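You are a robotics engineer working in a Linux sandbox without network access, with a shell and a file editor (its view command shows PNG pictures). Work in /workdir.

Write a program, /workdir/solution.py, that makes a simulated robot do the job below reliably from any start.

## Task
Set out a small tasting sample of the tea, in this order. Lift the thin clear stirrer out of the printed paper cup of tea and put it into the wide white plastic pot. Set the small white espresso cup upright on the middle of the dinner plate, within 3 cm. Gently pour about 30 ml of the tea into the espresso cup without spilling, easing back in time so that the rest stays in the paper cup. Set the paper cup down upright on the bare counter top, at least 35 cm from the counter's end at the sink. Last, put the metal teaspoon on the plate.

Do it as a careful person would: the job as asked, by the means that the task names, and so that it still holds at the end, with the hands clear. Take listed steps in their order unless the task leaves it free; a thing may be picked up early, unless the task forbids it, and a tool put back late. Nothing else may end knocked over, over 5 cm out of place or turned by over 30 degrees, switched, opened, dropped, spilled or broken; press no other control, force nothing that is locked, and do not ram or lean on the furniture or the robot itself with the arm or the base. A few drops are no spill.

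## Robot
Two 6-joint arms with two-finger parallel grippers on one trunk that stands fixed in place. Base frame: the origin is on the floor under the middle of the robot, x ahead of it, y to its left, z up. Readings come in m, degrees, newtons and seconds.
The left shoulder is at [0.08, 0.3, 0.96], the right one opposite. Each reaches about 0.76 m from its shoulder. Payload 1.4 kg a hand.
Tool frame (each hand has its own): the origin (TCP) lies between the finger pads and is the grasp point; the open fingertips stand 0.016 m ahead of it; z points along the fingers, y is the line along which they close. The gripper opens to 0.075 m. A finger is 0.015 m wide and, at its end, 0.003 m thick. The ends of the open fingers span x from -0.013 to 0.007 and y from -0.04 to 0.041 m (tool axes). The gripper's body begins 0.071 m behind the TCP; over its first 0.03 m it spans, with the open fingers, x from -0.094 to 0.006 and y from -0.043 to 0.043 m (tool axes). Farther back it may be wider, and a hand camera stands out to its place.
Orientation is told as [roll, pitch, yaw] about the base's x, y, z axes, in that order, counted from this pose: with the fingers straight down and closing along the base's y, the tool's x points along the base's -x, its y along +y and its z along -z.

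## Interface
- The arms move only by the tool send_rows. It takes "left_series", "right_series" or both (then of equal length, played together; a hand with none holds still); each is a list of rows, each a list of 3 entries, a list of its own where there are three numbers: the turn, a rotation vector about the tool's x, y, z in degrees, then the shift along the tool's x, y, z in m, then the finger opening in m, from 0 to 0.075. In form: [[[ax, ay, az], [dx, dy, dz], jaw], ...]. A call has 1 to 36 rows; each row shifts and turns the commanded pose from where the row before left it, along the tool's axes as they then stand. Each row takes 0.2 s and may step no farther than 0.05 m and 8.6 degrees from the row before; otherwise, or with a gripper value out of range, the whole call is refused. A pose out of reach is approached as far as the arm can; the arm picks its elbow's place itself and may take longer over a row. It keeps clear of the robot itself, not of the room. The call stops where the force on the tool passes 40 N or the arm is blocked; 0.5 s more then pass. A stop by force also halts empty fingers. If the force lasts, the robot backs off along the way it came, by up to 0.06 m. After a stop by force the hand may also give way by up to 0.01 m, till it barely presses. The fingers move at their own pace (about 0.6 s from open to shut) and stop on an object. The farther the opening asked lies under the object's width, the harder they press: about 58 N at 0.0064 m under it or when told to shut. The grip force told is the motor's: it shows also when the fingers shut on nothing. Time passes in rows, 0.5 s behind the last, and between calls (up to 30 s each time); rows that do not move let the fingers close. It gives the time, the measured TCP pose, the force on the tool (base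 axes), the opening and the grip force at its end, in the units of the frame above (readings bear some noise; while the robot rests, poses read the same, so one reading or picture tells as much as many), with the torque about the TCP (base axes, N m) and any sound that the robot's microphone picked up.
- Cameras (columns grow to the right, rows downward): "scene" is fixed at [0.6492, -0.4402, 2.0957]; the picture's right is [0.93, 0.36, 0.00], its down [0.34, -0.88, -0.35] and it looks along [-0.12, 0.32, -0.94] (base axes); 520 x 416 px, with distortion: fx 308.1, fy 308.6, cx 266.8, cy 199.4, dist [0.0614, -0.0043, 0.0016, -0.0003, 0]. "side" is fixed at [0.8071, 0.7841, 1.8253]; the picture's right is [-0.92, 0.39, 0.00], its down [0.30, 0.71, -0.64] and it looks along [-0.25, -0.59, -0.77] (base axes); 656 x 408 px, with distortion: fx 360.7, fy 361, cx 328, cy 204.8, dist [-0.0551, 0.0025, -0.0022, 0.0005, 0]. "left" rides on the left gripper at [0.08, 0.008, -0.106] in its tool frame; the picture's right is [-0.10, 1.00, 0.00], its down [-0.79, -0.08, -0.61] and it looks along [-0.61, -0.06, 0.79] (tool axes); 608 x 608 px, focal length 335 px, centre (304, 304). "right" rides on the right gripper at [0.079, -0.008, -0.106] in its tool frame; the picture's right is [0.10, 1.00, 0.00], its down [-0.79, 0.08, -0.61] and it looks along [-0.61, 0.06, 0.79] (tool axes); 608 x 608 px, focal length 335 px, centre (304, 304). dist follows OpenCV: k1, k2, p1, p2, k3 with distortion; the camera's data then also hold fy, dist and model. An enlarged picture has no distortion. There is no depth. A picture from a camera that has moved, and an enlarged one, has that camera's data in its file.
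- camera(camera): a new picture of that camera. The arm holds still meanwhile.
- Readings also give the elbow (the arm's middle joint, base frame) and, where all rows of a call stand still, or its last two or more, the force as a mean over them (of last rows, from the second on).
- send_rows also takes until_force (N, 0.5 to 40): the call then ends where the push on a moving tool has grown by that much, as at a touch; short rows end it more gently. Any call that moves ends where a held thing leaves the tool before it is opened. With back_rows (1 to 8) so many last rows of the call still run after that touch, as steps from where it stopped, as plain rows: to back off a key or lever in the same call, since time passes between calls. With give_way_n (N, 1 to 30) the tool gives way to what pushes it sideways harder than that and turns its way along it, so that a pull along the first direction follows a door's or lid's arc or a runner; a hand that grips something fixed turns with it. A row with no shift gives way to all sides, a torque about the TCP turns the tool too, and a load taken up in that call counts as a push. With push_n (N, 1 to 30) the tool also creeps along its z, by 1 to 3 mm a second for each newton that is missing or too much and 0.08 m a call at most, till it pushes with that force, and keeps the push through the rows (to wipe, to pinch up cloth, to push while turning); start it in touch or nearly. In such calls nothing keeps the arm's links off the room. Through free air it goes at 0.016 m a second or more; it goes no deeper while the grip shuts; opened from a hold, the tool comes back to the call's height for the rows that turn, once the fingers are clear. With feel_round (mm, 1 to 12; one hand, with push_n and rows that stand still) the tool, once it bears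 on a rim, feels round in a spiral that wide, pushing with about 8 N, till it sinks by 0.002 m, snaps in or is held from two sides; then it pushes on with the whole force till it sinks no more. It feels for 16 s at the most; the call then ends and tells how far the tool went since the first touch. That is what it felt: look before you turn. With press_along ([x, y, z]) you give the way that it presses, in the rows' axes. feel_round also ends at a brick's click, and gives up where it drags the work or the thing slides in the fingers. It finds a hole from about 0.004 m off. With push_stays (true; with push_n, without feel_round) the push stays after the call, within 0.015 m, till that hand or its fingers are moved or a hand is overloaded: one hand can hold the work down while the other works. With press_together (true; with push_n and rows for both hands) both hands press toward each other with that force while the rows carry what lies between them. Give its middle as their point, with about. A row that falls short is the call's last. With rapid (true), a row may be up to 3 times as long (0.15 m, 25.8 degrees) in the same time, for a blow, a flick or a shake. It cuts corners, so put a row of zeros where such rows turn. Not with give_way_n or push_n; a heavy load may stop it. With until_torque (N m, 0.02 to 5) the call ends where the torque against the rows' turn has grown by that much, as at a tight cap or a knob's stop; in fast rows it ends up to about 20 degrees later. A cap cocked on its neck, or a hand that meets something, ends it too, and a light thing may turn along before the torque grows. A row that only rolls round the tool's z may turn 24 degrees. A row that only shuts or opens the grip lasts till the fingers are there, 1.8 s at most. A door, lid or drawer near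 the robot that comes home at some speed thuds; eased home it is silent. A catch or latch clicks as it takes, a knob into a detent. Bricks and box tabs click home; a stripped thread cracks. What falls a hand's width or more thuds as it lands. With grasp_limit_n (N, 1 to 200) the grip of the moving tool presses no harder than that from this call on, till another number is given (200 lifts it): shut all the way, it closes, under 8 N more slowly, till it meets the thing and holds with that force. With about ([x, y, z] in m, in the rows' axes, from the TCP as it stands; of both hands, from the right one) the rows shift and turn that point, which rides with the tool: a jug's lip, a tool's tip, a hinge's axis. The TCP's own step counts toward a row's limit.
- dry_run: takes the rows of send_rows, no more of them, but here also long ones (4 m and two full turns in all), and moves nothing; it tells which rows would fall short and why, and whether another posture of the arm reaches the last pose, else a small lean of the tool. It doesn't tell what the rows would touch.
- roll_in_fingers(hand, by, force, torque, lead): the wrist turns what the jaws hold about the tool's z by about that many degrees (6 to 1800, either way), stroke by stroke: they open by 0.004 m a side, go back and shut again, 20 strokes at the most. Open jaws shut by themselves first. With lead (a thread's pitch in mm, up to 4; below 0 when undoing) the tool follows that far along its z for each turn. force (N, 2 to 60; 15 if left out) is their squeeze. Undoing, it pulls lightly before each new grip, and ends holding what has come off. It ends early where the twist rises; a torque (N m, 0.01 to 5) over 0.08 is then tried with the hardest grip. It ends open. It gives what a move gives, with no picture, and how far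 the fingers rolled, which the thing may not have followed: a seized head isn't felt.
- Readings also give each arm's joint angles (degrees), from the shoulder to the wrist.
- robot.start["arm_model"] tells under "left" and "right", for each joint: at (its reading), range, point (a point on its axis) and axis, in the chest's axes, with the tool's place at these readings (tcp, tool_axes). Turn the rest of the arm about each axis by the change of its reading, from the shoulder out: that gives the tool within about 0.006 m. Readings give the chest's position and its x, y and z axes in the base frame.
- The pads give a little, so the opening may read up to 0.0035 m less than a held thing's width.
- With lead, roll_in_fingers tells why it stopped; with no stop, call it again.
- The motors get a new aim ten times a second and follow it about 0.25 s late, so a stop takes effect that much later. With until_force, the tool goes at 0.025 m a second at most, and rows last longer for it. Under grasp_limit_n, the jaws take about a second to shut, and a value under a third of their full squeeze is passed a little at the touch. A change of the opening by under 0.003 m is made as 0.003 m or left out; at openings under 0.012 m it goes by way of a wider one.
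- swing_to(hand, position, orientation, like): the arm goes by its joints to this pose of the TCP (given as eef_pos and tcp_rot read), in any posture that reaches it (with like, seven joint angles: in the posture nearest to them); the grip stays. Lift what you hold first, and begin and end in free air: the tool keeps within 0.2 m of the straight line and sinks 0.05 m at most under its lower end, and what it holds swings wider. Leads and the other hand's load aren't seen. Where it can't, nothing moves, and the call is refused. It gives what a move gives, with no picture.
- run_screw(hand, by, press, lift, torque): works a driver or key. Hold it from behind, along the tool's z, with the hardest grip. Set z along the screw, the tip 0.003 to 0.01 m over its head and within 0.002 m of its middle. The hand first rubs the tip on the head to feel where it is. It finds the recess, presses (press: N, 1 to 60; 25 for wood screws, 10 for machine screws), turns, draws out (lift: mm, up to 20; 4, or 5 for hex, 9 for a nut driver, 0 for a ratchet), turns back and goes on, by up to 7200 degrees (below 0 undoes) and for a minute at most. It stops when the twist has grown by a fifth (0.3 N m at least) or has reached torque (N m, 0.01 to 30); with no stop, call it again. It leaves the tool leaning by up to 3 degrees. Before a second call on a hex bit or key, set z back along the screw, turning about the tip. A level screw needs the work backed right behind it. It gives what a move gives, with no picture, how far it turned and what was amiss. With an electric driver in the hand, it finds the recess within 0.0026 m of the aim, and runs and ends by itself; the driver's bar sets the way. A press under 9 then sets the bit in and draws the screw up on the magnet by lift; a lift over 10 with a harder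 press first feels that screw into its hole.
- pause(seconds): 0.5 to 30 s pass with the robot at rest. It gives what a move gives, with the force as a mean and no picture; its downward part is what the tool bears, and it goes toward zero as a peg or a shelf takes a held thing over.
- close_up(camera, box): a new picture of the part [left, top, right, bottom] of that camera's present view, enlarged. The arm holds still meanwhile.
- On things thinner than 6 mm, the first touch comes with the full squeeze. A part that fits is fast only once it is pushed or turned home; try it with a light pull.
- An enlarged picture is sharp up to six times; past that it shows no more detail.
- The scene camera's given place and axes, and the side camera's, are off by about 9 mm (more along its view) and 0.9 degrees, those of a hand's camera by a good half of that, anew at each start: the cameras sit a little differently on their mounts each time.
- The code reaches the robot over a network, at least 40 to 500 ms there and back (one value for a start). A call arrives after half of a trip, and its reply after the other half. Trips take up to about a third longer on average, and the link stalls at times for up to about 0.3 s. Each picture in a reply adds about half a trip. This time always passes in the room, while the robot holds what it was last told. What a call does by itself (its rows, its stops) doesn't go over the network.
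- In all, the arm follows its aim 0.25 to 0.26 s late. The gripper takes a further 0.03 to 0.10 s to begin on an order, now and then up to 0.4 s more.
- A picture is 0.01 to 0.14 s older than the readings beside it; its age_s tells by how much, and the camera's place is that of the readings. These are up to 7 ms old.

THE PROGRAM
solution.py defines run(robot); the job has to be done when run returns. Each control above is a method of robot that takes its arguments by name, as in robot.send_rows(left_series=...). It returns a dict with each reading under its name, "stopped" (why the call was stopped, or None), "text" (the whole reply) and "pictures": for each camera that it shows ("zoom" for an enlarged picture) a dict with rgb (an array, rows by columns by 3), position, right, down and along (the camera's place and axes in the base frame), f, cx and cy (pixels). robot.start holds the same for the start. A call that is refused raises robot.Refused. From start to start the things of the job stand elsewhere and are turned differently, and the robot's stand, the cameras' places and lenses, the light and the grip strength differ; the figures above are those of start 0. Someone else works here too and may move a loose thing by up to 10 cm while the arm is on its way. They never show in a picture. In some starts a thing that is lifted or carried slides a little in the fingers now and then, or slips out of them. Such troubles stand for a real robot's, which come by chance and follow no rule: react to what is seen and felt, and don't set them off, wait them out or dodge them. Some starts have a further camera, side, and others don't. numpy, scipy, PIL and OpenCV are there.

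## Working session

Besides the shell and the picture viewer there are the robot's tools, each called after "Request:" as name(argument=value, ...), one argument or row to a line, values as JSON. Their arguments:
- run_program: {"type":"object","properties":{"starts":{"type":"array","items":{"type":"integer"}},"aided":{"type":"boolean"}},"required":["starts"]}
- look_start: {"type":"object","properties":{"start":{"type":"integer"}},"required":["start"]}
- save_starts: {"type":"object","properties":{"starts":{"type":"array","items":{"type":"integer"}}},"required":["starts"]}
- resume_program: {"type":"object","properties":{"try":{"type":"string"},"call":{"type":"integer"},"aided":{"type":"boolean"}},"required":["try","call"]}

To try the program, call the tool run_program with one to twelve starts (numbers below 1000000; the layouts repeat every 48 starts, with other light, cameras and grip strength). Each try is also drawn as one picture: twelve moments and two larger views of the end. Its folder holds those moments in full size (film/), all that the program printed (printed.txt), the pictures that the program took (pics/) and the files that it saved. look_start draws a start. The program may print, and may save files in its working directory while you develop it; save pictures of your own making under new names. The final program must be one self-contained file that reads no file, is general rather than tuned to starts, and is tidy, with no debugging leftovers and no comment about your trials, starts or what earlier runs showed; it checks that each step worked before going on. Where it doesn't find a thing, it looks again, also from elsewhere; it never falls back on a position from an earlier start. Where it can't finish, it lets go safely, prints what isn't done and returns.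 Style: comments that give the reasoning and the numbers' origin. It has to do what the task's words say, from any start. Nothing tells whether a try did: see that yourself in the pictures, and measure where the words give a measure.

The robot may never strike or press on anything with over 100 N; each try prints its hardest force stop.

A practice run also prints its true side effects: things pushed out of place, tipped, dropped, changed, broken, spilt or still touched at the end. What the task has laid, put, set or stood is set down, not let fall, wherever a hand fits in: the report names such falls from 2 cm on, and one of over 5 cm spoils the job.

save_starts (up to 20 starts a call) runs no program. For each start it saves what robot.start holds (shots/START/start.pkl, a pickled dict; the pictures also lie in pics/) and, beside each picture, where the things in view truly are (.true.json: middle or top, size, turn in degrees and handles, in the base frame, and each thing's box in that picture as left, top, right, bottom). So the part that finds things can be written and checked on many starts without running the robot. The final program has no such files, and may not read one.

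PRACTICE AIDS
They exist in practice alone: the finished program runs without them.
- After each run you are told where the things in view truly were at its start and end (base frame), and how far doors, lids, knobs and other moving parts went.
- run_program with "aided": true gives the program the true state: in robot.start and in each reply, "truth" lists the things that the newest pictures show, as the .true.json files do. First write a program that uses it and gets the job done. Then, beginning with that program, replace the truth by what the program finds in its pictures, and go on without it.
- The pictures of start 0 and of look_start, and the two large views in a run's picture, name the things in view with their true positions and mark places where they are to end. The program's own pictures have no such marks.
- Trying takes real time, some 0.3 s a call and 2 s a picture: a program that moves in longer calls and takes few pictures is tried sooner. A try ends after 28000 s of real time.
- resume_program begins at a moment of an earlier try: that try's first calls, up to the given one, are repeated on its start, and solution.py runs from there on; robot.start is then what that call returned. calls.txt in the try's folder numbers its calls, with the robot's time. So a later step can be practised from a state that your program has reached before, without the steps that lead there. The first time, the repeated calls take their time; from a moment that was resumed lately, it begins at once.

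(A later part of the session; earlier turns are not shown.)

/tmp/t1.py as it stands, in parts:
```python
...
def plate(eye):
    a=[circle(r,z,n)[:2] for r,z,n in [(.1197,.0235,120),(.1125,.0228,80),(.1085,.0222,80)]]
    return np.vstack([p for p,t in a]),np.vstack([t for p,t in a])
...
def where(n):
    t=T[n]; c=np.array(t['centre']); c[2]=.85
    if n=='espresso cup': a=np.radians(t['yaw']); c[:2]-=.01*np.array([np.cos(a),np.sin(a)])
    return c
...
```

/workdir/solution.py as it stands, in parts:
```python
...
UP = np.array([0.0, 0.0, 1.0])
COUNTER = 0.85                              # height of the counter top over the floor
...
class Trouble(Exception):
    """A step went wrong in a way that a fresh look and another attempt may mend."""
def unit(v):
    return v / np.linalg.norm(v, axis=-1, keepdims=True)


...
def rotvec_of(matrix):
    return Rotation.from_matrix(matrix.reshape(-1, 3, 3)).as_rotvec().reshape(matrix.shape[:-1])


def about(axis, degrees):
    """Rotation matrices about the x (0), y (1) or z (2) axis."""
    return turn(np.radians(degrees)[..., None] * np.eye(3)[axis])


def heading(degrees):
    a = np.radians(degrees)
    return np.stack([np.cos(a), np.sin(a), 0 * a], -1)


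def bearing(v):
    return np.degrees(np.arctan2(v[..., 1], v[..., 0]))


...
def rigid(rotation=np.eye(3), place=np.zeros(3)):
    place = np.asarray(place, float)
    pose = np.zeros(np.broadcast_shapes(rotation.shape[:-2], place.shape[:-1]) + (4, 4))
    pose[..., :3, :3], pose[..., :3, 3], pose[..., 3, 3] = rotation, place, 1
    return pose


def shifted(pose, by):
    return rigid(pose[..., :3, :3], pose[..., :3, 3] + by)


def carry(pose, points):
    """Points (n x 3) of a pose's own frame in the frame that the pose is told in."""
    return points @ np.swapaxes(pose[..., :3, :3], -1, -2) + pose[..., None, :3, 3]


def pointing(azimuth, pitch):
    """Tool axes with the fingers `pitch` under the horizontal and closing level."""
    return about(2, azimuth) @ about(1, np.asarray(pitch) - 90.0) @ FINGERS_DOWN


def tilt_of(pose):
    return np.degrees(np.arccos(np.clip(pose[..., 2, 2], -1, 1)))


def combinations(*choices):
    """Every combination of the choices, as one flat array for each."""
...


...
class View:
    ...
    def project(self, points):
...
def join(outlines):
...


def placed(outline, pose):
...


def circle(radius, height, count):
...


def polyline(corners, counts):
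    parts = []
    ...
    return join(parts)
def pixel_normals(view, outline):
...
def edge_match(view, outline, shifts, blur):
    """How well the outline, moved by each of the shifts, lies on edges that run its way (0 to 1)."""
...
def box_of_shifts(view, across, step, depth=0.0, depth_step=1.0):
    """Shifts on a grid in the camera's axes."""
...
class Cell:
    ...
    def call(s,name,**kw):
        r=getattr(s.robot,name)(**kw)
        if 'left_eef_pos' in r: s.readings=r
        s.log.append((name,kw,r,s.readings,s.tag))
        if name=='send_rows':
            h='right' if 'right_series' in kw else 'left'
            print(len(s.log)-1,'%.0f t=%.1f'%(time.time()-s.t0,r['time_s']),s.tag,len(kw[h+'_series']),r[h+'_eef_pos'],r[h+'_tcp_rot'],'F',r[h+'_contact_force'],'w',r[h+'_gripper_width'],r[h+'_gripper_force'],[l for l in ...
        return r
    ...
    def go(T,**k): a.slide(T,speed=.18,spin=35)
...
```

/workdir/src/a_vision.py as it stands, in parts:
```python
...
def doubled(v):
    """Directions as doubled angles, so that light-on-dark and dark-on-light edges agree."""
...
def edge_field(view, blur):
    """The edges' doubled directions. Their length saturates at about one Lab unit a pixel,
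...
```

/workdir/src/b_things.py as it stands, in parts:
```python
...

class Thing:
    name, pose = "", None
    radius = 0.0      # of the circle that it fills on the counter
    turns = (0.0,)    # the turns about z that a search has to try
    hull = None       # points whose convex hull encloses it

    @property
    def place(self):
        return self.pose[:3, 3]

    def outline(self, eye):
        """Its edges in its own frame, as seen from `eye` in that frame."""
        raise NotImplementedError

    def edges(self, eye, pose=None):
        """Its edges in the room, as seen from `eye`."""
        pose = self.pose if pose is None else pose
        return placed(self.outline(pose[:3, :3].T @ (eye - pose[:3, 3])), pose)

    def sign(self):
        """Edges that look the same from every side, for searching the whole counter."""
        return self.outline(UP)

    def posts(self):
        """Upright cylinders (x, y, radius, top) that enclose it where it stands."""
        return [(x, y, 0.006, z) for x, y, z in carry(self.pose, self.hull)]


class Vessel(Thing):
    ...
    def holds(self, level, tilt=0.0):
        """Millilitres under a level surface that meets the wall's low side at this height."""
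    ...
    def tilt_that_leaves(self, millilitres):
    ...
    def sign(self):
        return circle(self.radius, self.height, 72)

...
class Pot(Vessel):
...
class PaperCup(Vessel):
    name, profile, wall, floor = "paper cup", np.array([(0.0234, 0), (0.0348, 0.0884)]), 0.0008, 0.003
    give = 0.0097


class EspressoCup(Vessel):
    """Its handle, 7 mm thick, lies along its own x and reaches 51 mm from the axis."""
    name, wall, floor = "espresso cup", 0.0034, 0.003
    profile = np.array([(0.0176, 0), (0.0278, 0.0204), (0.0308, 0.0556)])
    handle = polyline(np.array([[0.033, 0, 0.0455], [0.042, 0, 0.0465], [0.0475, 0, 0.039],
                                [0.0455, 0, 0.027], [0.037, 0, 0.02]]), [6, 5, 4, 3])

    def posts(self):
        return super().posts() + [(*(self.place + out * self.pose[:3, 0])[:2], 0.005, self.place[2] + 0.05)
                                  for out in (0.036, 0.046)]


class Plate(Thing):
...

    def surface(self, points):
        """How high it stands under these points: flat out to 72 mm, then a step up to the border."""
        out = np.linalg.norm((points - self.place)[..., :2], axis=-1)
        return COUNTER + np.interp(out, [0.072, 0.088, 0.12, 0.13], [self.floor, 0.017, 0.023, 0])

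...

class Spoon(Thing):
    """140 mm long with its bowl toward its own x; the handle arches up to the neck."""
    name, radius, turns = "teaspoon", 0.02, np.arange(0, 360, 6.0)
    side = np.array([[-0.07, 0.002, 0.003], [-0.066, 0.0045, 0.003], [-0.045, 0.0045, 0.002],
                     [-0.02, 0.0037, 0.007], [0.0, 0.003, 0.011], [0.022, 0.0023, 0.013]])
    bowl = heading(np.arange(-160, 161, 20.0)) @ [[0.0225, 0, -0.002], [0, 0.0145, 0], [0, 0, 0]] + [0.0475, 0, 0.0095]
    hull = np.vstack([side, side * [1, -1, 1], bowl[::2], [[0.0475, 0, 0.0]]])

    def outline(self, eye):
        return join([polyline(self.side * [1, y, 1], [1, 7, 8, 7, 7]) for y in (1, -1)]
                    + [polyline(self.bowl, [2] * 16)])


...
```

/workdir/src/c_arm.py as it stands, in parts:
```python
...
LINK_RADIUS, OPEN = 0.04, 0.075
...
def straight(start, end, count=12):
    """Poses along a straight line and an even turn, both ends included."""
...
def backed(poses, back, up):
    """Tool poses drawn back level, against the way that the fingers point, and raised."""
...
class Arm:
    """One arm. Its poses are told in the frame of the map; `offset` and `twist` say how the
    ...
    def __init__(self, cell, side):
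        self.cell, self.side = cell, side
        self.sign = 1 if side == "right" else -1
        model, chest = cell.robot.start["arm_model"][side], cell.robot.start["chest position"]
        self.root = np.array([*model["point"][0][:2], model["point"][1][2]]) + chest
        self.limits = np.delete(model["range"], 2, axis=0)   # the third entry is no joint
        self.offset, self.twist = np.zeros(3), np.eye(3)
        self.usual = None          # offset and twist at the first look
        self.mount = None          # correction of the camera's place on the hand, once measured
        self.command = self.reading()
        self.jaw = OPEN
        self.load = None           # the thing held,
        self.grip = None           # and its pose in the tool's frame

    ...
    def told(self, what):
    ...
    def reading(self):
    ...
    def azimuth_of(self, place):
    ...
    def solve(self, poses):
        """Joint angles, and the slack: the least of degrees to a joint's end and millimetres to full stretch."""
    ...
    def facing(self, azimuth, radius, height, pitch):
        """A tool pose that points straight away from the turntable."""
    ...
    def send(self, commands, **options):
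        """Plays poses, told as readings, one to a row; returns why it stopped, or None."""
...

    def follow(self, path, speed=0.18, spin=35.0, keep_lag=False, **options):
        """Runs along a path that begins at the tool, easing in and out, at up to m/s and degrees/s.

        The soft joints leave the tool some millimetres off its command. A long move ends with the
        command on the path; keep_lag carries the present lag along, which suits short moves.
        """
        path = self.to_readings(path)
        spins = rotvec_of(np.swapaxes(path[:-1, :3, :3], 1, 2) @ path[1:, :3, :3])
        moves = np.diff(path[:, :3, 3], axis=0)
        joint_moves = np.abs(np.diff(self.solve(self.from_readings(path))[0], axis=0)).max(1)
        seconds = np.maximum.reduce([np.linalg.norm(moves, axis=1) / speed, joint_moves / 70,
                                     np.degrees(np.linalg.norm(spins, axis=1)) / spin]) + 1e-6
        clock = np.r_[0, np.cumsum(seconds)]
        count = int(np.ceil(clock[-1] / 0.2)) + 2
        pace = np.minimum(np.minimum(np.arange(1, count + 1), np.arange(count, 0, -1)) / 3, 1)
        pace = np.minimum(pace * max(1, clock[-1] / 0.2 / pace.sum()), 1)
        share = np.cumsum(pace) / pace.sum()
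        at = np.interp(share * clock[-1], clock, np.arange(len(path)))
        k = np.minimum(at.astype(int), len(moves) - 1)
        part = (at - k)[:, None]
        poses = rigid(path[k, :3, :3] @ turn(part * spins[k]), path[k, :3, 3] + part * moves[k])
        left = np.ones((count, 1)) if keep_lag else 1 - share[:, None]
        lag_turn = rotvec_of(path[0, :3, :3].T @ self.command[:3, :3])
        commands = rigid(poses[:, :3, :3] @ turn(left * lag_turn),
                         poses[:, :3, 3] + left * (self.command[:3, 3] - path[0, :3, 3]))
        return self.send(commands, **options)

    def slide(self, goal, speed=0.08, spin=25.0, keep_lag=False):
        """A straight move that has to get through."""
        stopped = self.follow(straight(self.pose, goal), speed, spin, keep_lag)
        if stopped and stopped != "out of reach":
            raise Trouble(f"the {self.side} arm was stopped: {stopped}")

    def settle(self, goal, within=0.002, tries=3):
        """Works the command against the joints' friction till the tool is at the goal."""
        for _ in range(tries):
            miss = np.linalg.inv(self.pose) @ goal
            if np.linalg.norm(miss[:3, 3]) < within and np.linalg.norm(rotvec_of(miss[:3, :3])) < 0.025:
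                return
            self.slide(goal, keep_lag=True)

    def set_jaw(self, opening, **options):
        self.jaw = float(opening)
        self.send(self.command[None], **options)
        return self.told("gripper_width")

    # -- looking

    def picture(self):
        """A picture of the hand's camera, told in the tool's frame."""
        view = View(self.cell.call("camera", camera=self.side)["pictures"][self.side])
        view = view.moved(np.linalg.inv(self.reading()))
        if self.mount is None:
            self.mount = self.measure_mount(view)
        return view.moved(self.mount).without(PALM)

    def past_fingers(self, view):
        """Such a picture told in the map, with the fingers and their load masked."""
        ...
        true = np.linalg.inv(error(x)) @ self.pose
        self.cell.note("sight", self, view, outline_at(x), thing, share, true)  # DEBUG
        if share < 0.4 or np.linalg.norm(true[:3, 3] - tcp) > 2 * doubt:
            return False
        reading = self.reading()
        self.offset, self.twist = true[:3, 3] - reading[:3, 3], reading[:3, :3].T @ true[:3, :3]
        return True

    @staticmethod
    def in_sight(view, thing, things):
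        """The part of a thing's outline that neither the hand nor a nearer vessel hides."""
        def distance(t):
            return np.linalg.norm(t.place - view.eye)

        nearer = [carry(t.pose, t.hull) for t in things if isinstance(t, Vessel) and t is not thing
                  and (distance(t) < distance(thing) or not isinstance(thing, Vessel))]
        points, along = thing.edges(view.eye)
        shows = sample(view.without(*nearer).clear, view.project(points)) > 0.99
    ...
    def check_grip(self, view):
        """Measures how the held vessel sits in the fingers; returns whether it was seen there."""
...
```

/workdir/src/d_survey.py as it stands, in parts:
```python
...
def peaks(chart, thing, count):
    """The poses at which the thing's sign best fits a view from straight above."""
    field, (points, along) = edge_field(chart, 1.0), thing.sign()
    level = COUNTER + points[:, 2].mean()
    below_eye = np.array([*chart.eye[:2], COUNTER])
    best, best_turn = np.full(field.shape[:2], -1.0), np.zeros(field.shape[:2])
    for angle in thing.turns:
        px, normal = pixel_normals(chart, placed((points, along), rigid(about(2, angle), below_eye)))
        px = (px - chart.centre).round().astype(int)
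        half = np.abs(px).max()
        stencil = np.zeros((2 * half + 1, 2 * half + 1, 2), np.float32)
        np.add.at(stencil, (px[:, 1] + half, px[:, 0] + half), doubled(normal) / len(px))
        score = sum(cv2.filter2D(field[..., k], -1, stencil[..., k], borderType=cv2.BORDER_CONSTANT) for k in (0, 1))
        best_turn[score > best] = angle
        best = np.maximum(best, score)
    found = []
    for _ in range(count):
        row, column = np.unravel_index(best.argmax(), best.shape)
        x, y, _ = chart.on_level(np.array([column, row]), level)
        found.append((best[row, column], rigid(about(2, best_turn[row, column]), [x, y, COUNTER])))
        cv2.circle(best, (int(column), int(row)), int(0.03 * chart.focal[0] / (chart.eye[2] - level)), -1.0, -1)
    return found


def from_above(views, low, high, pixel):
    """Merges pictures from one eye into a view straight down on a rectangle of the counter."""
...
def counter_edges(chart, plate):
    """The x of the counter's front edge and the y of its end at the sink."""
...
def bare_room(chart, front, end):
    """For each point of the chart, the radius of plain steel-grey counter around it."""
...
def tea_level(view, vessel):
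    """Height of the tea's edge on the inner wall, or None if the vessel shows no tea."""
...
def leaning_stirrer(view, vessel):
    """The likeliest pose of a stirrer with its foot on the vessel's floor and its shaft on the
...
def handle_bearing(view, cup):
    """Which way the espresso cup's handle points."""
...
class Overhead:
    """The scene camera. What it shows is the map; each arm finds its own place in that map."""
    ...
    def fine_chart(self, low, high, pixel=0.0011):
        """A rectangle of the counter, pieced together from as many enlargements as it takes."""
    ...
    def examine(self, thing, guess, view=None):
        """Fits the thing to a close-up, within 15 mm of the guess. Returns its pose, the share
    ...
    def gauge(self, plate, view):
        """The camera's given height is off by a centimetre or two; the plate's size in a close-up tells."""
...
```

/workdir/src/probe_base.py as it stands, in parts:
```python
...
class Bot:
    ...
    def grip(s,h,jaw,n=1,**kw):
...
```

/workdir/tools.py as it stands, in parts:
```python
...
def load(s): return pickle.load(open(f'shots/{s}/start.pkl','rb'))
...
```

```bash
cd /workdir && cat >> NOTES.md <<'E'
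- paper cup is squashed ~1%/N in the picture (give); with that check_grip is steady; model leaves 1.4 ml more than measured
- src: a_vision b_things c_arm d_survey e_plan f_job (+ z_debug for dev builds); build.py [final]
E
python - <<'E'
s=open('src/b_things.py').read()
s=s.replace('''    hull = None       # points whose convex hull encloses it
''','''    hull = None       # points whose convex hull encloses it
    seen = False      # whether the last look found it

    # How it is handled: the fingers' opening on the way in, the opening asked and the newtons
    # allowed in the grip, the widths that such a grip can read, and how far back and up from the
    # grasp the last straight move begins.
    opening, shut, squeeze, widths, approach = 0.03, 0.0, 20, (-1, 1), (0.0, 0.0)
''')
s=s.replace('''        """Edges that look the same from every side, for searching the whole counter."""
        return self.outline(UP)
''','''        """Outlines that show from every side and all have to be there, for searching the counter."""
        return [self.outline(UP)]

    def grasps(self):
        """Tool poses that can take it, its pose in the tool's frame after each, and a cost for each."""
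        raise NotImplementedError
''')
s=s.replace("        return circle(self.radius, self.height, 72)","        return [circle(self.radius, self.height, 72)]")
s=s.replace('''    give = 0.0097
''','''    give = 0.0097
    # It is 64.5 mm wide at the pads and yields 1.6 N a millimetre, so 56 mm asks for about 11 N.
    opening, shut, widths, approach = 0.075, 0.056, (0.05, 0.068), (0.065, 0.01)

    def grasps(self):
        """From the side, with the fingers flat enough to leave the front of the rim free to pour.
        The flatter grasp is higher up, for the camera under the hand. Its x then points ahead."""
        azimuth, pitch = combinations(np.arange(0, 360, 7.5), [25, 30])
        own = rigid(pointing(0.0, pitch), [-0.006, 0, 0] + np.interp(pitch, [25, 30], [0.057, 0.052])[:, None] * UP)
        return rigid(about(2, azimuth), self.place) @ own, np.linalg.inv(own), 0.3 * (pitch < 30)
''')
s=s.replace('''    def posts(self):
        return super().posts()''','''    opening, widths, approach = 0.075, (0.052, 0.064), (0.045, 0.035)

    def grasps(self):
        """Round its body, with the handle between the fingers or well ahead of their tips."""
        azimuth, pitch = combinations(np.r_[-48:49:6, 156:205:6], [28, 32, 37, 43, 50])
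        height = np.interp(pitch, [28, 37], [0.048, 0.04])
        own = rigid(pointing(azimuth, pitch), height[:, None] * UP - 0.004 * heading(azimuth))
        near_finger = np.where(azimuth < 90, azimuth / 48, (azimuth - 180) / 24)
        return self.pose @ own, np.linalg.inv(own), 0.3 * near_finger ** 4 + 0.1 * ((pitch - 38) / 10) ** 2

    def posts(self):
        return super().posts()''').replace("[6, 5, 4, 3])\n\n    opening","[6, 5, 4, 3])\n    opening")
a=s.index("    def surface("); b=s.index("class Spoon")
s=s[:a]+'''    def surface(self, points, radius=0.0):
        """How high it stands within `radius` of these points: flat out to 72 mm, then a raised border."""
        out = np.linalg.norm((points - self.place)[..., :2], axis=-1)
        out = np.clip(self.radius, out - radius, out + radius)
        return COUNTER + np.interp(out, [0.072, 0.088, 0.12, 0.125], [self.floor, 0.017, 0.023, 0])

    def posts(self):
        return []


'''+s[b:]
a=s.index("    def outline(self, eye):\n        return join([polyline(self.side")
s=s[:a]+'''    opening, widths, approach = 0.028, (0.001, 0.012), (0.01, 0.04)

    def sign(self):
        return [join([polyline(self.side * [1, y, 1], [1, 10, 12, 10, 10]) for y in (1, -1)]),
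                polyline(self.bowl, [3] * 16)]

    def outline(self, eye):
        return join(self.sign())

    def grasps(self):
        """By the neck, near its balance, from either end, with the fingertips down on the counter."""
        azimuth, pitch = combinations([0, 180], [40, 45, 52, 60, 70, 80])
        axes = pointing(azimuth, pitch)
        own = rigid(axes, [-0.004, 0, 0] - axes @ FINGERTIP - 0.003 * heading(azimuth))
        return self.pose @ own, np.linalg.inv(own), 0.1 * ((pitch - 60) / 20) ** 2


class Stirrer(Thing):
    """A strip 115 x 6 x 2 mm. Its origin is its foot, its z runs along it, its y lies level."""
    name, length = "stirrer", 0.115
    hull = np.linspace(0, length, 13)[:, None] * UP
    squeeze, approach = 15, (0.05, 0.03)
    vessel = None     # what it stands in

    def grasps(self):
        """By its top, over the cup's mouth, about the way that it leans. The pads swing it into their plane."""
        askew, pitch = combinations(np.arange(-45, 46, 7.5), [28, 35, 45])
        axis = self.pose[:3, 2]
        azimuth, pinch = bearing(axis) + askew, self.place + (self.length - 0.003) * axis
        tools = rigid(pointing(azimuth, pitch), pinch - 0.004 * heading(azimuth))
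        axes = about(2, azimuth) @ about(1, np.degrees(np.arctan2(heading(azimuth) @ axis, axis[2])))
        held = rigid(axes, pinch - (self.length - 0.003) * axes[:, :, 2])
        return tools, np.linalg.inv(tools) @ held, 0.6 * (askew / 45) ** 2 + 0.1 * (pitch != 35)
'''
s=s.replace("[[0.0475, 0, 0.0]]])\n\n    opening","[[0.0475, 0, 0.0]]])\n    opening")
s=s.replace('''class Thing:''','''FINGERTIP = np.array([0.007, 0.0, 0.016])   # the corner that is lowest when the fingers slant down


class Thing:''')
open('src/b_things.py','w').write(s)

s=open('src/d_survey.py').read()
a=s.index("    field, (points, along) = edge_field(chart"); b=s.index("        best_turn[score > best]")
s=s[:a]+'''    field, parts = edge_field(chart, 1.0), thing.sign()
    level = COUNTER + parts[0][0][:, 2].mean()
    best, best_turn = np.full(field.shape[:2], -1.0), np.zeros(field.shape[:2])
    for angle in thing.turns:
        below_eye, score = rigid(about(2, angle), [*chart.eye[:2], COUNTER]), 1.0
        for part in parts:
            px, normal = pixel_normals(chart, placed(part, below_eye))
            px = (px - chart.centre).round().astype(int)
            half = np.abs(px).max()
            stencil = np.zeros((2 * half + 1, 2 * half + 1, 2), np.float32)
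            np.add.at(stencil, (px[:, 1] + half, px[:, 0] + half), doubled(normal) / len(px))
            match = sum(cv2.filter2D(field[..., k], -1, stencil[..., k], borderType=cv2.BORDER_CONSTANT) for k in (0, 1))
            score = score * np.maximum(match, 0) ** (1 / len(parts))
'''+s[b:]
open('src/d_survey.py','w').write(s)

s=open('src/c_arm.py').read()
s=s.replace('''    @staticmethod
    def in_sight''','''    def misses(self, view, thing, others):
        """Whether a picture plainly shows that the thing is not where the map has it."""
        view = self.past_fingers(view)
        outline = self.in_sight(view, thing, others)
        return len(outline[0]) > 40 and edge_match(view, outline, box_of_shifts(view, 0.004, 0.001), 1.2).max() < 0.2

    @staticmethod
    def in_sight''')
s=s.replace('''    # -- looking
''','''    def holding(self):
        """Whether the fingers still feel their load."""
        low, high = self.load.widths
        return low < self.told("gripper_width") < high and self.told("gripper_force") > 3

    # -- looking
''')
open('src/c_arm.py','w').write(s)
E
cat > src/e_plan.py <<'E'


# ---------------------------------------------------------------------------- the map and the planner

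class Cell:
    """The robot, the map of the counter, and ways through it."""

    def __init__(self, robot):
        self.robot, self.readings = robot, robot.start
        self.arms = [Arm(self, "right"), Arm(self, "left")]
        self.overhead = Overhead(self)
        self.plate, self.pot, self.cup, self.espresso = Plate(), Pot(), PaperCup(), EspressoCup()
        self.spoon, self.stirrer = Spoon(), Stirrer()
        self.front, self.end = 0.0, -9.0   # the counter's edges, once seen
        self.bare = None                   # rows of x, y and the radius of bare counter there

    def call(self, control, **arguments):
        reply = getattr(self.robot, control)(**arguments)
        if "left_eef_pos" in reply:
            self.readings = reply
        return reply

    def holder(self, thing):
        return next((arm for arm in self.arms if arm.load is thing), None)

    def standing(self):
        things = self.plate, self.pot, self.cup, self.espresso, self.spoon, self.stirrer
        return [t for t in things if t.pose is not None and not self.holder(t)]

    def landmarks(self):
        return [t for t in self.standing() if t.seen and t not in (self.spoon, self.stirrer)]

    # -- weighing poses

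    def gap(self, balls, skip=None):
        """The least distance of each set of balls from the counter and what stands on it."""
        x, y, z, r = np.moveaxis(balls, -1, 0)
        # Past the counter's end come the sink's rim, 5 cm higher, and farther on a pan 15 cm high.
        floor = COUNTER + np.interp(self.end - y, [0.02, 0.05, 0.13, 0.17], [0, 0.06, 0.06, 0.17]) * (x + r > self.front)
        if self.plate.pose is not None:
            floor = np.maximum(floor, self.plate.surface(balls[..., :3], 0.7 * r))
        gaps = z - r - floor + 0.012 * ((r > 0.0015) & (r < 0.005))   # the fingertips may touch down
        for px, py, radius, top in [post for t in self.standing() if t is not skip for post in t.posts()]:
            beside = np.maximum(np.hypot(x - px, y - py) - radius, 0)
            gaps = np.minimum(gaps, np.hypot(beside, np.maximum(z - top, 0)) - r)
        return gaps.min(-1)

    def strain(self, arm, tools, opening, skip=None, grips=None, load=None):
        """A cost for each row of tool poses (... x k x 4 x 4): infinite where one is out of reach or
        collides, about 1 where it only just works, near 0 with 25 mm or degrees to spare."""
        joints, slack = arm.solve(tools)
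        cost, reached = np.full(slack.shape[:-1], np.inf), slack.min(-1) > 1
        if reached.any():
            grips = None if grips is None else np.broadcast_to(grips, tools.shape)[reached]
            gap = self.gap(arm.balls(tools[reached], opening, grips, load), skip).min(-1)
            bent = ((joints[reached][..., 4:] - [90, 0]) / 140) ** 2   # a straight wrist errs least
            cost[reached] = (np.exp(-slack[reached].min(-1) / 12) + np.where(gap > 0, np.exp(-gap / 0.006), np.inf)
                             + bent.sum(-1).max(-1))
        return cost

    def access(self, arm, thing, tools, rise):
        """The cost of coming and going at these grasps with open fingers, and of lifting from them."""
        back, up = thing.approach
        ways = [backed(tools, share * back, share * up) for share in (0, 0.5, 1)] + [backed(tools, 0, rise)]
        return self.strain(arm, np.stack(ways, -3), thing.opening, thing)

    def placing(self, thing, poses, costs, rise):
        """A function that weighs setting the thing down at each of the poses, for an arm and its grips."""
        def weigh(arm, grips):
            return costs[:, None] + self.access(arm, thing, poses[:, None] @ np.linalg.inv(grips), rise)

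        return weigh

    def best_grasp(self, thing, weigh, rise):
        """The cost, arm, tool pose and grip that best suit both taking the thing and what `weigh` has to follow."""
        tools, grips, costs = thing.grasps()
        best = np.inf, None, None, None
        for arm in self.arms:
            cost = costs + self.access(arm, thing, tools, rise)
            cheapest = [k for k in np.argsort(cost)[:40] if np.isfinite(cost[k])]
            if cheapest:
                total = cost[cheapest] + weigh(arm, grips[cheapest]).min(0)
                k = cheapest[total.argmin()]
                best = min(best, (total.min(), arm, tools[k], grips[k]), key=lambda plan: plan[0])
        return best

    def bare_spots(self, room):
        """Places with this much bare counter around them that are clear of the things as they now stand."""
        spots = self.bare[self.bare[:, 2] > room]
        for thing in self.standing():
            reach = 0.07 if thing is self.spoon else thing.radius
            spots = spots[np.linalg.norm(spots[:, :2] - thing.place[:2], axis=1) > reach + room]
        spots = spots[spots[:, 0] < self.plate.place[0]]   # farther back the tall clutter begins
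        return np.c_[spots[:, :2], np.full(len(spots), COUNTER)], 0.5 * np.exp((room - spots[:, 2]) / 0.015)

    def stopovers(self, thing, weigh, rise):
        """Poses on the counter, each with the cost of taking the thing anew there and finishing."""
        spots, crowded = self.bare_spots(0.075 if thing is self.spoon else 0.055)
        near = np.argsort(np.linalg.norm(spots - (thing.place + self.plate.place) / 2, axis=1))[:150:3]
        k, angle = combinations(near, np.arange(0, 360, 15))
        poses, (_, grips, costs) = rigid(about(2, angle), spots[k.astype(int)]), thing.grasps()
        onward = np.full(len(poses), np.inf)
        for arm in self.arms:
            finish = costs + weigh(arm, grips).min(0)
            good = [g for g in np.argsort(finish)[:6] if np.isfinite(finish[g])]
            if good:
                taking = self.placing(thing, poses, crowded[k.astype(int)], rise)(arm, grips[good])
                onward = np.minimum(onward, (taking + finish[good]).min(1))
        return poses[np.isfinite(onward)], onward[np.isfinite(onward)]

    # -- travelling

    def travel(self, arm, goal):
        """Takes the lowest way to the goal that keeps 25 mm from everything, as far as its ends allow."""
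        start, ways = arm.pose, []
        for lift, pull in [(None, 0)] + [(lift, pull) for lift in (0, 0.025, 0.05, 0.09, 0.14) for pull in (0, 0.06)]:
            top = max(start[2, 3], goal[2, 3]) + (lift or 0)
            a, b = (p if lift is None else shifted(p, (top - p[2, 3]) * UP - pull * heading(arm.azimuth_of(p[:3, 3])))
                    for p in (start, goal))
            for across in (arm.around, arm.by_joints):
                path = np.concatenate([straight(start, a, 5)[:-1], across(a, b, 24), straight(b, goal, 5)[1:]])
                joints, slack = arm.solve(path)
                if slack.min() < min(2, slack[0], slack[-1]) - 0.01 or np.abs(np.diff(joints, axis=0)).max() > 30:
                    continue
                if isinstance(arm.load, Vessel) and tilt_of(path @ arm.grip).max() > tilt_of(start @ arm.grip) + 12:
                    continue
                gap = self.gap(arm.balls(path, arm.jaw, arm.grip))
                allowed = [gap[k] + 0.25 * np.linalg.norm(path[:, :3, 3] - path[k, :3, 3], axis=1) for k in (0, -1)]
                ways.append(((gap - np.minimum(np.minimum(*allowed), 0.025)).min(), path))
            if ways and max(way[0] for way in ways) > -0.004:
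                break
        spare, path = max(ways, key=lambda way: min(way[0], -0.004), default=(-1, None))
        if spare < -0.018:
            raise Trouble(f"no clear way for the {arm.side} arm")
        arm.go(path, *((0.12, 25) if isinstance(arm.load, Vessel) else (0.2, 38)))

    def vantage(self, arm, tool, back, up):
        """A pose with room around it, as nearly as can be this far back and up from the tool pose."""
        less, more = combinations([0, 0.02, 0.04, 0.07, 0.1], [-0.03, -0.015, 0, 0.02, 0.04, 0.07])
        poses = backed(tool, (back - less)[:, None], (up + more)[:, None])
        cost = self.strain(arm, poses[:, None], arm.jaw, grips=arm.grip) + 4 * np.hypot(less, more)
        return poses[cost.argmin()]

    def rest(self, arm):
        """Raises an empty hand over the things and swings it out to its side, off the counter."""
        parked = arm.facing(-70.0 * arm.sign, 0.33, COUNTER + 0.23, 65)
        if np.linalg.norm(arm.pose[:3, 3] - parked[:3, 3]) > 0.05:
            if arm.pose[2, 3] < COUNTER + 0.13:
                arm.slide(self.vantage(arm, arm.pose, 0.01, COUNTER + 0.15 - arm.pose[2, 3]), 0.15)
            arm.jaw = OPEN
            self.travel(arm, parked)
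        if arm.usual:
            arm.offset, arm.twist = arm.usual

    def step_aside(self, arm, thing, margin):
        """Takes a loaded hand, over the counter, out of the scene camera's line of sight to the thing."""
        swing, inward = combinations(np.arange(-50, 51, 5.0), np.arange(-0.04, 0.33, 0.02))
        table = rigid(about(2, swing), arm.root) @ rigid(place=-arm.root)
        poses = table @ shifted(arm.pose, 0.01 * UP - inward[:, None] * heading(arm.azimuth_of(arm.pose[:3, 3])))
        balls, sight = arm.balls(poses, arm.jaw, arm.grip), unit(self.overhead.lens.eye - thing.place)
        clear = (np.linalg.norm(np.cross(balls[..., :3] - thing.place, sight), axis=-1) - balls[..., 3]).min(1)
        cost = (self.strain(arm, poses[:, None], arm.jaw, grips=arm.grip) + (poses[:, 0, 3] < self.front + 0.05)
                + 60 * np.maximum(thing.radius + margin - clear, 0)
                + 2 * np.linalg.norm(poses[:, :3, 3] - arm.pose[:3, 3], axis=1))
        self.travel(arm, poses[cost.argmin()])

    # -- finding things

    def confirm(self, thing, guess, view=None):
        """Whether the thing stands about at the guess; if so, the map takes over all that is seen of it."""
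        if thing is not self.plate and self.plate.seen:
            guess = rigid(guess[:3, :3], [*guess[:2, 3], self.plate.surface(guess[:3, 3])])
        pose, share, view = self.overhead.examine(thing, guess, view)
        self.note("examine", None, view, thing.edges(view.eye, pose), thing, share, pose)  # DEBUG
        if share < 0.55:
            return False
        thing.pose, thing.view = pose, view
        if thing is self.espresso:
            thing.pose = rigid(about(2, handle_bearing(view, thing)), thing.place)
        return True

    def lookouts(self):
        """Pictures of the counter from the empty hands, each taken from over the front edge."""
        for arm in [arm for arm in self.arms if arm.load is None]:
            for target in ([0.55, -0.6 * arm.sign, 0], [0.55, -0.15 * arm.sign, 0]):
                self.calibrate(arm)
                self.travel(arm, arm.facing(arm.azimuth_of(np.array(target)), 0.33, COUNTER + 0.27, 62))
                view = arm.picture()
                any(arm.sight(view, thing, self.landmarks()) for thing in self.landmarks())
                yield arm.past_fingers(view)
            self.rest(arm)

    def search(self, thing, chart):
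        """Looks for the thing all over the counter: in the plain chart, in enlargements, then through the hands."""
        def found_in(chart, view=None):
            others = [t for t in self.landmarks() if t not in (thing, self.plate)]
            for score, guess in peaks(chart, thing, 6):
                free = all(np.linalg.norm((guess[:3, 3] - t.place)[:2]) > t.radius for t in others)
                self.note("peak", None, chart, None, thing, score, guess)  # DEBUG
                if score > 0.25 and free and self.confirm(thing, guess, view):
                    return True
            return False

        if thing is not self.spoon and found_in(chart):   # the spoon is too thin for the plain chart
            return True
        if not self.plate.seen:
            return found_in(self.overhead.fine_chart((0.25, -0.8), (0.95, 0.6), 0.002))
        low, high = (self.front - 0.03, self.end - 0.03), (self.plate.place[0] + 0.15, self.end + 0.55)
        farther = (low[0], high[1] - 0.15), (high[0], high[1] + 0.35)
        if any(found_in(self.overhead.fine_chart(*part)) for part in ((low, high), farther)):
            return True
        return any(found_in(from_above([view], low, farther[1], 0.0011), view) for view in self.lookouts())

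    def locate(self, things):
        """Brings the map up to date on these things and returns a chart, if one had to be made."""
        for thing in things:
            thing.seen = thing.pose is not None and self.confirm(thing, thing.pose)
        for thing in things:
            if not thing.seen:
                thing.seen = self.search(thing, self.overhead.chart())

    def calibrate(self, arm):
        """The arm's first look: from high up, at all the things. Its readings may be 6 degrees off, the map 3 cm."""
        if arm.usual:
            return
        middle = np.mean([t.place for t in self.landmarks()], axis=0)
        for aside, pitch in ((0, 48), (15, 40), (-15, 56)):
            arm.jaw = OPEN
            self.travel(arm, arm.facing(arm.azimuth_of(middle) + aside, 0.36, COUNTER + 0.25, pitch))
            try:
                view = arm.picture()
            except Trouble:
                continue
            if any(arm.sight(view, thing, self.landmarks(), 0.04, 3.0) for thing in self.landmarks()):
                arm.usual = arm.offset, arm.twist
                for other in self.arms:   # most of the offset is the map's, and so the same for both
                    other.offset = other.offset if other.usual else arm.offset
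                return
        raise Trouble(f"the {arm.side} hand's camera does not find the things")
E
python - <<'E'
s=open('/workdir/src/c_arm.py').read()
a=s.index("    def slide(self"); b=s.index("    def settle(")
s=s[:a]+'''    def go(self, path, speed, spin, keep_lag=False):
        """A move that has to get through."""
        stopped = self.follow(path, speed, spin, keep_lag)
        if self.load is not None and not self.holding():
            raise Trouble(f"the {self.load.name} has slipped out of the fingers")
        if stopped and stopped != "out of reach":
            raise Trouble(f"the {self.side} arm was stopped: {stopped}")

    def slide(self, goal, speed=0.08, spin=25.0, keep_lag=False):
        self.go(straight(self.pose, goal), speed, spin, keep_lag)

    def touch_down(self, goal):
        """Comes down on the goal and feels for the surface: there the tool stops following its command."""
        self.slide(goal, 0.04)
        stalls = 0
        for _ in range(8):
            before = self.pose[2, 3]
            self.slide(shifted(self.pose, -0.004 * UP), keep_lag=True)
            stalls = stalls + 1 if before - self.pose[2, 3] < 0.0015 else 0
            # Friction alone can swallow a step or two, so a stall well above the goal has to last.
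            if stalls > (0 if self.pose[2, 3] < goal[2, 3] + 0.003 else 2):
                return
        raise Trouble(f"the {self.side} hand finds nothing under it")

'''+s[b:]
s=s.replace("def follow(self, path, speed=0.18, spin=35.0, keep_lag=False, **options):","def follow(self, path, speed, spin, keep_lag):").replace("return self.send(commands, **options)","return self.send(commands)")
open('/workdir/src/c_arm.py','w').write(s)
E
cat > src/f_job.py <<'E'


# ---------------------------------------------------------------------------- the job
SAMPLE = 30.0     # millilitres
RISE = 0.04       # things travel this high: over the plate's 24 mm border, and no higher


class Job(Cell):
    """The steps. Each has a test on the map; the first step whose test fails is the next to be
    done, and the map is renewed after every attempt. So a slip or a moved thing just leads to
    another attempt from the state that is then seen."""

    def __init__(self, robot):
        super().__init__(robot)
        self.tea = None       # millilitres in the paper cup
        self.sample = 0.0     # and in the espresso cup
        self.steps = [
            ("put the stirrer into the pot", lambda: self.stirrer.vessel is self.pot, self.move_stirrer),
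            ("set the espresso cup on the plate", lambda: self.on_plate(self.espresso, 0.02), self.move_espresso),
            ("pour the sample", lambda: self.sample > SAMPLE - 4, self.pour),
            ("set the paper cup down", self.cup_is_away, self.move_cup),
            ("put the teaspoon on the plate", lambda: self.on_plate(self.spoon, 0.09), self.move_spoon)]

    def on_plate(self, thing, within):
        return (thing.seen and self.plate.seen and not self.holder(thing)
                and np.linalg.norm((thing.place - self.plate.place)[:2]) < within)

    def cup_is_away(self):
        return (self.cup.seen and not self.holder(self.cup) and not self.on_plate(self.cup, 0.14)
                and self.cup.place[1] - self.cup.radius > self.end + 0.35)

    def undone(self):
        return [(name, action) for name, done, action in self.steps if not done()]

    def work(self):
        self.first_survey()
        attempts = {}
        while self.undone():
            name, action = self.undone()[0]
            attempts[name] = attempts.get(name, 0) + 1
            if attempts[name] > 5:
                raise Trouble(f"five attempts to {name} have failed")
            self.stage = name  # DEBUG
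            try:
                action()
            except Trouble as trouble:
                print(f"While trying to {name}: {trouble}.")
                self.recover()
            self.survey()

    # -- keeping the map

    def first_survey(self):
        for arm in self.arms:
            self.rest(arm)
        self.locate([self.plate])
        self.need(self.plate)
        self.overhead.gauge(self.plate, self.plate.view)
        self.front, self.end = counter_edges(self.overhead.chart(), self.plate)
        self.survey()
        self.calibrate(self.arms[0])

    def survey(self):
        """Clears the scene camera's view and looks at everything; with a load in hand, only at where it is to go."""
        loaded = next((arm for arm in self.arms if arm.load is not None), None)
        for arm in self.arms:
            if arm is not loaded:
                self.rest(arm)
        if loaded is None:
            self.locate([self.plate, self.pot, self.cup, self.espresso, self.spoon])
            chart = self.overhead.chart()
            room = bare_room(chart, self.front, self.end)
            self.bare = np.dstack([chart.ground[..., :2], room])[::8, ::8].reshape(-1, 3)
            self.find_stirrer()
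            level = tea_level(self.cup.view, self.cup) if self.cup.seen else None
            self.tea = self.cup.holds(level) if level else self.tea
        else:
            goal = self.pot if loaded.load is self.stirrer else self.plate
            self.step_aside(loaded, goal, 0.03)
            self.locate([goal] + [self.espresso] * (loaded.load in (self.cup, self.spoon)))
        if self.espresso.seen and not self.holder(self.espresso):
            level = tea_level(self.espresso.view, self.espresso)
            self.sample = self.espresso.holds(level) if level else 0.0
        self.note("map", None, None, None, None, None, None)  # DEBUG

    def find_stirrer(self):
        self.stirrer.pose, self.stirrer.vessel, best = None, None, 0.3
        for vessel in [v for v in (self.cup, self.pot) if v.seen]:
            pose, match = leaning_stirrer(vessel.view, vessel)
            self.note("stirrer", None, vessel.view, (carry(pose, self.stirrer.hull), None), vessel, match, pose)  # DEBUG
            if match > best:
                self.stirrer.pose, self.stirrer.vessel, best = pose, vessel, match
        self.stirrer.seen = self.stirrer.pose is not None

    @staticmethod
    def need(*things):
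        for thing in things:
            if not thing.seen:
                raise Trouble(f"the {thing.name} is nowhere to be seen")

    def aim(self, arm, thing, *neighbours):
        """Looks through the hand: at the grip, at the thing that the hand is to meet, and at what stands next to it."""
        view = arm.picture()
        if isinstance(arm.load, Vessel):
            arm.check_grip(view)
        if thing is not None and not arm.sight(view, thing, self.landmarks()):
            raise Trouble(f"the {thing.name} is no longer where it was")
        for other in neighbours:
            if arm.misses(view, other, self.landmarks()):
                raise Trouble(f"the {other.name} is no longer where it was")

    # -- taking and setting down

    def take(self, thing, arm, grasp, grip, rise):
        """Looks from above, from close by and from the grasp itself, for the thing may be moved meanwhile."""
        if arm is None:
            raise Trouble(f"neither arm can reach the {thing.name} and take it on")
        landmark = thing.vessel if thing is self.stirrer else thing
        self.calibrate(arm)
        arm.jaw, ready = thing.opening, backed(grasp, *thing.approach)
        self.travel(arm, self.vantage(arm, ready, 0.04, 0.03 if thing is self.stirrer else 0.06))
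        self.aim(arm, landmark)
        arm.slide(ready)
        self.aim(arm, landmark)
        arm.settle(ready, 0.005, 1)
        arm.exit = thing.approach
        if thing is self.spoon:
            arm.touch_down(grasp)
        else:
            arm.slide(grasp, 0.06)
            self.aim(arm, landmark)
            arm.settle(grasp, 0.0025, 2)
        arm.set_jaw(thing.shut, grasp_limit_n=thing.squeeze)
        # The thing stays as it stood, but for being centred between the pads.
        arm.load, arm.grip = thing, np.linalg.inv(arm.pose) @ grasp @ grip
        arm.grip[1, 3] = grip[1, 3]
        if not arm.holding():
            raise Trouble(f"the fingers have missed the {thing.name}")
        arm.slide(shifted(arm.pose, rise * UP), 0.06)
        arm.exit = None
        if isinstance(thing, Vessel):
            self.aim(arm, None)

    def put(self, arm, poses, costs, rise, landmark=None, *neighbours):
        """Sets the load down at the best of the poses, feeling for the surface, and lets go."""
        thing = arm.load

        def best_tool():
            cost = self.placing(thing, poses, costs, rise)(arm, arm.grip[None])[:, 0]
            if not np.isfinite(cost).any():
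                raise Trouble(f"the {thing.name} cannot be set down as it is held")
            return poses[cost.argmin()] @ np.linalg.inv(arm.grip)

        if landmark is not None:
            self.travel(arm, self.vantage(arm, best_tool(), 0.12 if thing is self.stirrer else 0.07, rise + 0.01))
            self.aim(arm, landmark, *neighbours)
        self.travel(arm, shifted(best_tool(), rise * UP))
        if thing is not self.stirrer:   # from over the pot, the camera looks past it
            self.aim(arm, landmark, *neighbours)
        tool = best_tool()
        arm.settle(shifted(tool, rise * UP), 0.005, 2)
        if thing is self.stirrer:   # too light to be felt
            arm.slide(tool, 0.06)
            arm.settle(tool, 0.003, 2)
        else:
            arm.touch_down(tool)
        held = arm.pose @ arm.grip
        thing.pose = held if thing is self.stirrer else rigid(about(2, bearing(held[:3, 0])), held[:3, 3])
        arm.exit = thing.approach
        self.release(arm)

    def release(self, arm):
        if arm.load is not None:
            opening, arm.load, arm.grip = arm.load.opening, None, None
            arm.set_jaw(opening)
        if arm.exit:
            way, arm.exit = arm.exit, None
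            arm.slide(backed(arm.pose, *way), 0.06)

    def recover(self):
        """After trouble, a hand keeps a load that it still feels; an empty one opens and backs out."""
        for arm in self.arms:
            if arm.load is None or not arm.holding():
                self.release(arm)
            else:
                arm.exit = None
                arm.slide(shifted(arm.pose, 0.03 * UP), 0.05)

    def park_load(self, keep=None):
        """Sets down on bare counter whatever a hand holds, other than `keep`."""
        for arm in [arm for arm in self.arms if arm.load not in (None, keep)]:
            if arm.load is self.stirrer:
                self.put(arm, *self.stirrer_poses(), self.pot.height + 0.012)
            elif arm.load is self.cup:
                self.put(arm, *self.cup_poses(arm), RISE)
            else:
                spots, crowded = self.bare_spots(0.06)
                k, angle = combinations(np.arange(0, len(spots), 3), np.arange(0, 360, 20))
                self.put(arm, rigid(about(2, angle), spots[k.astype(int)]), crowded[k.astype(int)], RISE)

    def move(self, thing, poses, costs, *landmarks):
        """Takes a thing from the counter to one of the poses. Where no one grasp suits both ends,
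        it is set down halfway, to be taken anew in the next attempt."""
        self.need(thing, *landmarks)
        self.park_load(keep=thing)
        weigh, arm = self.placing(thing, poses, costs, RISE), self.holder(thing)
        if arm is None:
            cost, *plan = self.best_grasp(thing, weigh, RISE)
            if cost > 2.5:
                halfway = self.stopovers(thing, weigh, RISE)
                if len(halfway[0]):
                    detour, *first_leg = self.best_grasp(thing, self.placing(thing, *halfway, RISE), RISE)
                    if detour < cost + 0.5:
                        plan, (poses, costs), landmarks = first_leg, halfway, ()
            self.note("plan", plan[0], None, None, thing, cost, plan[1])  # DEBUG
            self.take(thing, *plan, RISE)
        elif not np.isfinite(weigh(arm, arm.grip[None])).any():
            self.park_load()
            return
        self.put(self.holder(thing), poses, costs, RISE, *landmarks)

    # -- the five steps

    def stirrer_poses(self):
        """Its foot 4 mm over the pot's floor and off to one side, slanting, so that it has little way to the rim."""
        lean, slant, spin = combinations(np.arange(0, 360, 15), [25, 35, 45], np.arange(-120, 121, 15))
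        foot = self.pot.place + (self.pot.floor + 0.004) * UP - 0.018 * heading(lean)
        return rigid(about(2, lean) @ about(1, slant) @ about(2, spin), foot), (45 - slant) / 80

    def move_stirrer(self):
        self.need(self.pot, self.stirrer)
        self.park_load(keep=self.stirrer)
        poses, over_pot = self.stirrer_poses(), self.pot.height + 0.012
        if not self.holder(self.stirrer):
            over_cup = self.cup.height + 0.012
            cost, *plan = self.best_grasp(self.stirrer, self.placing(self.stirrer, *poses, over_pot), over_cup)
            self.note("plan", plan[0], None, None, self.stirrer, cost, plan[1])  # DEBUG
            self.take(self.stirrer, *plan, over_cup)
        self.put(self.holder(self.stirrer), *poses, over_pot, self.pot)

    def move_espresso(self):
        """To the plate's middle, or at full stretch up to 12 mm short of it."""
        angle, short = combinations(np.arange(0, 360, 6), [0, 0.006, 0.012])
        toward_robot = unit(self.plate.place * [-1, 0, 0])
        places = self.plate.place + self.plate.floor * UP + short[:, None] * toward_robot
        self.move(self.espresso, rigid(about(2, angle), places), 40 * short, self.plate)

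    def pouring(self, tilt, toward, lip):
        """The paper cup's pose when tilted that way, over the point of its rim that lies `lip` degrees from its x.

        From 45 degrees on the lip is 4 mm short of the espresso cup's axis, and just so high that
        the wall passes 9 mm over the near rim. Upright, the cup waits beside it at travelling height.
        """
        cup, tilt = self.cup, np.asarray(tilt, float)
        taper = np.degrees(np.arctan2(*(cup.profile[1] - cup.profile[0])))
        low = self.espresso.height + 0.009 + (self.espresso.radius - 0.004) / np.tan(np.radians(np.maximum(tilt, 45) + taper))
        waiting = np.clip(1 - tilt / 45, 0, 1)
        height, short = low + waiting * (RISE + cup.height - self.plate.floor - low), 0.004 + 0.05 * waiting
        axes = about(2, toward) @ about(1, tilt) @ about(2, -lip)
        spout = self.espresso.place + height[..., None] * UP - short[..., None] * heading(toward)
        return rigid(axes, spout - (axes @ (cup.radius * heading(lip) + cup.height * UP)[..., None])[..., 0])

    def pour(self):
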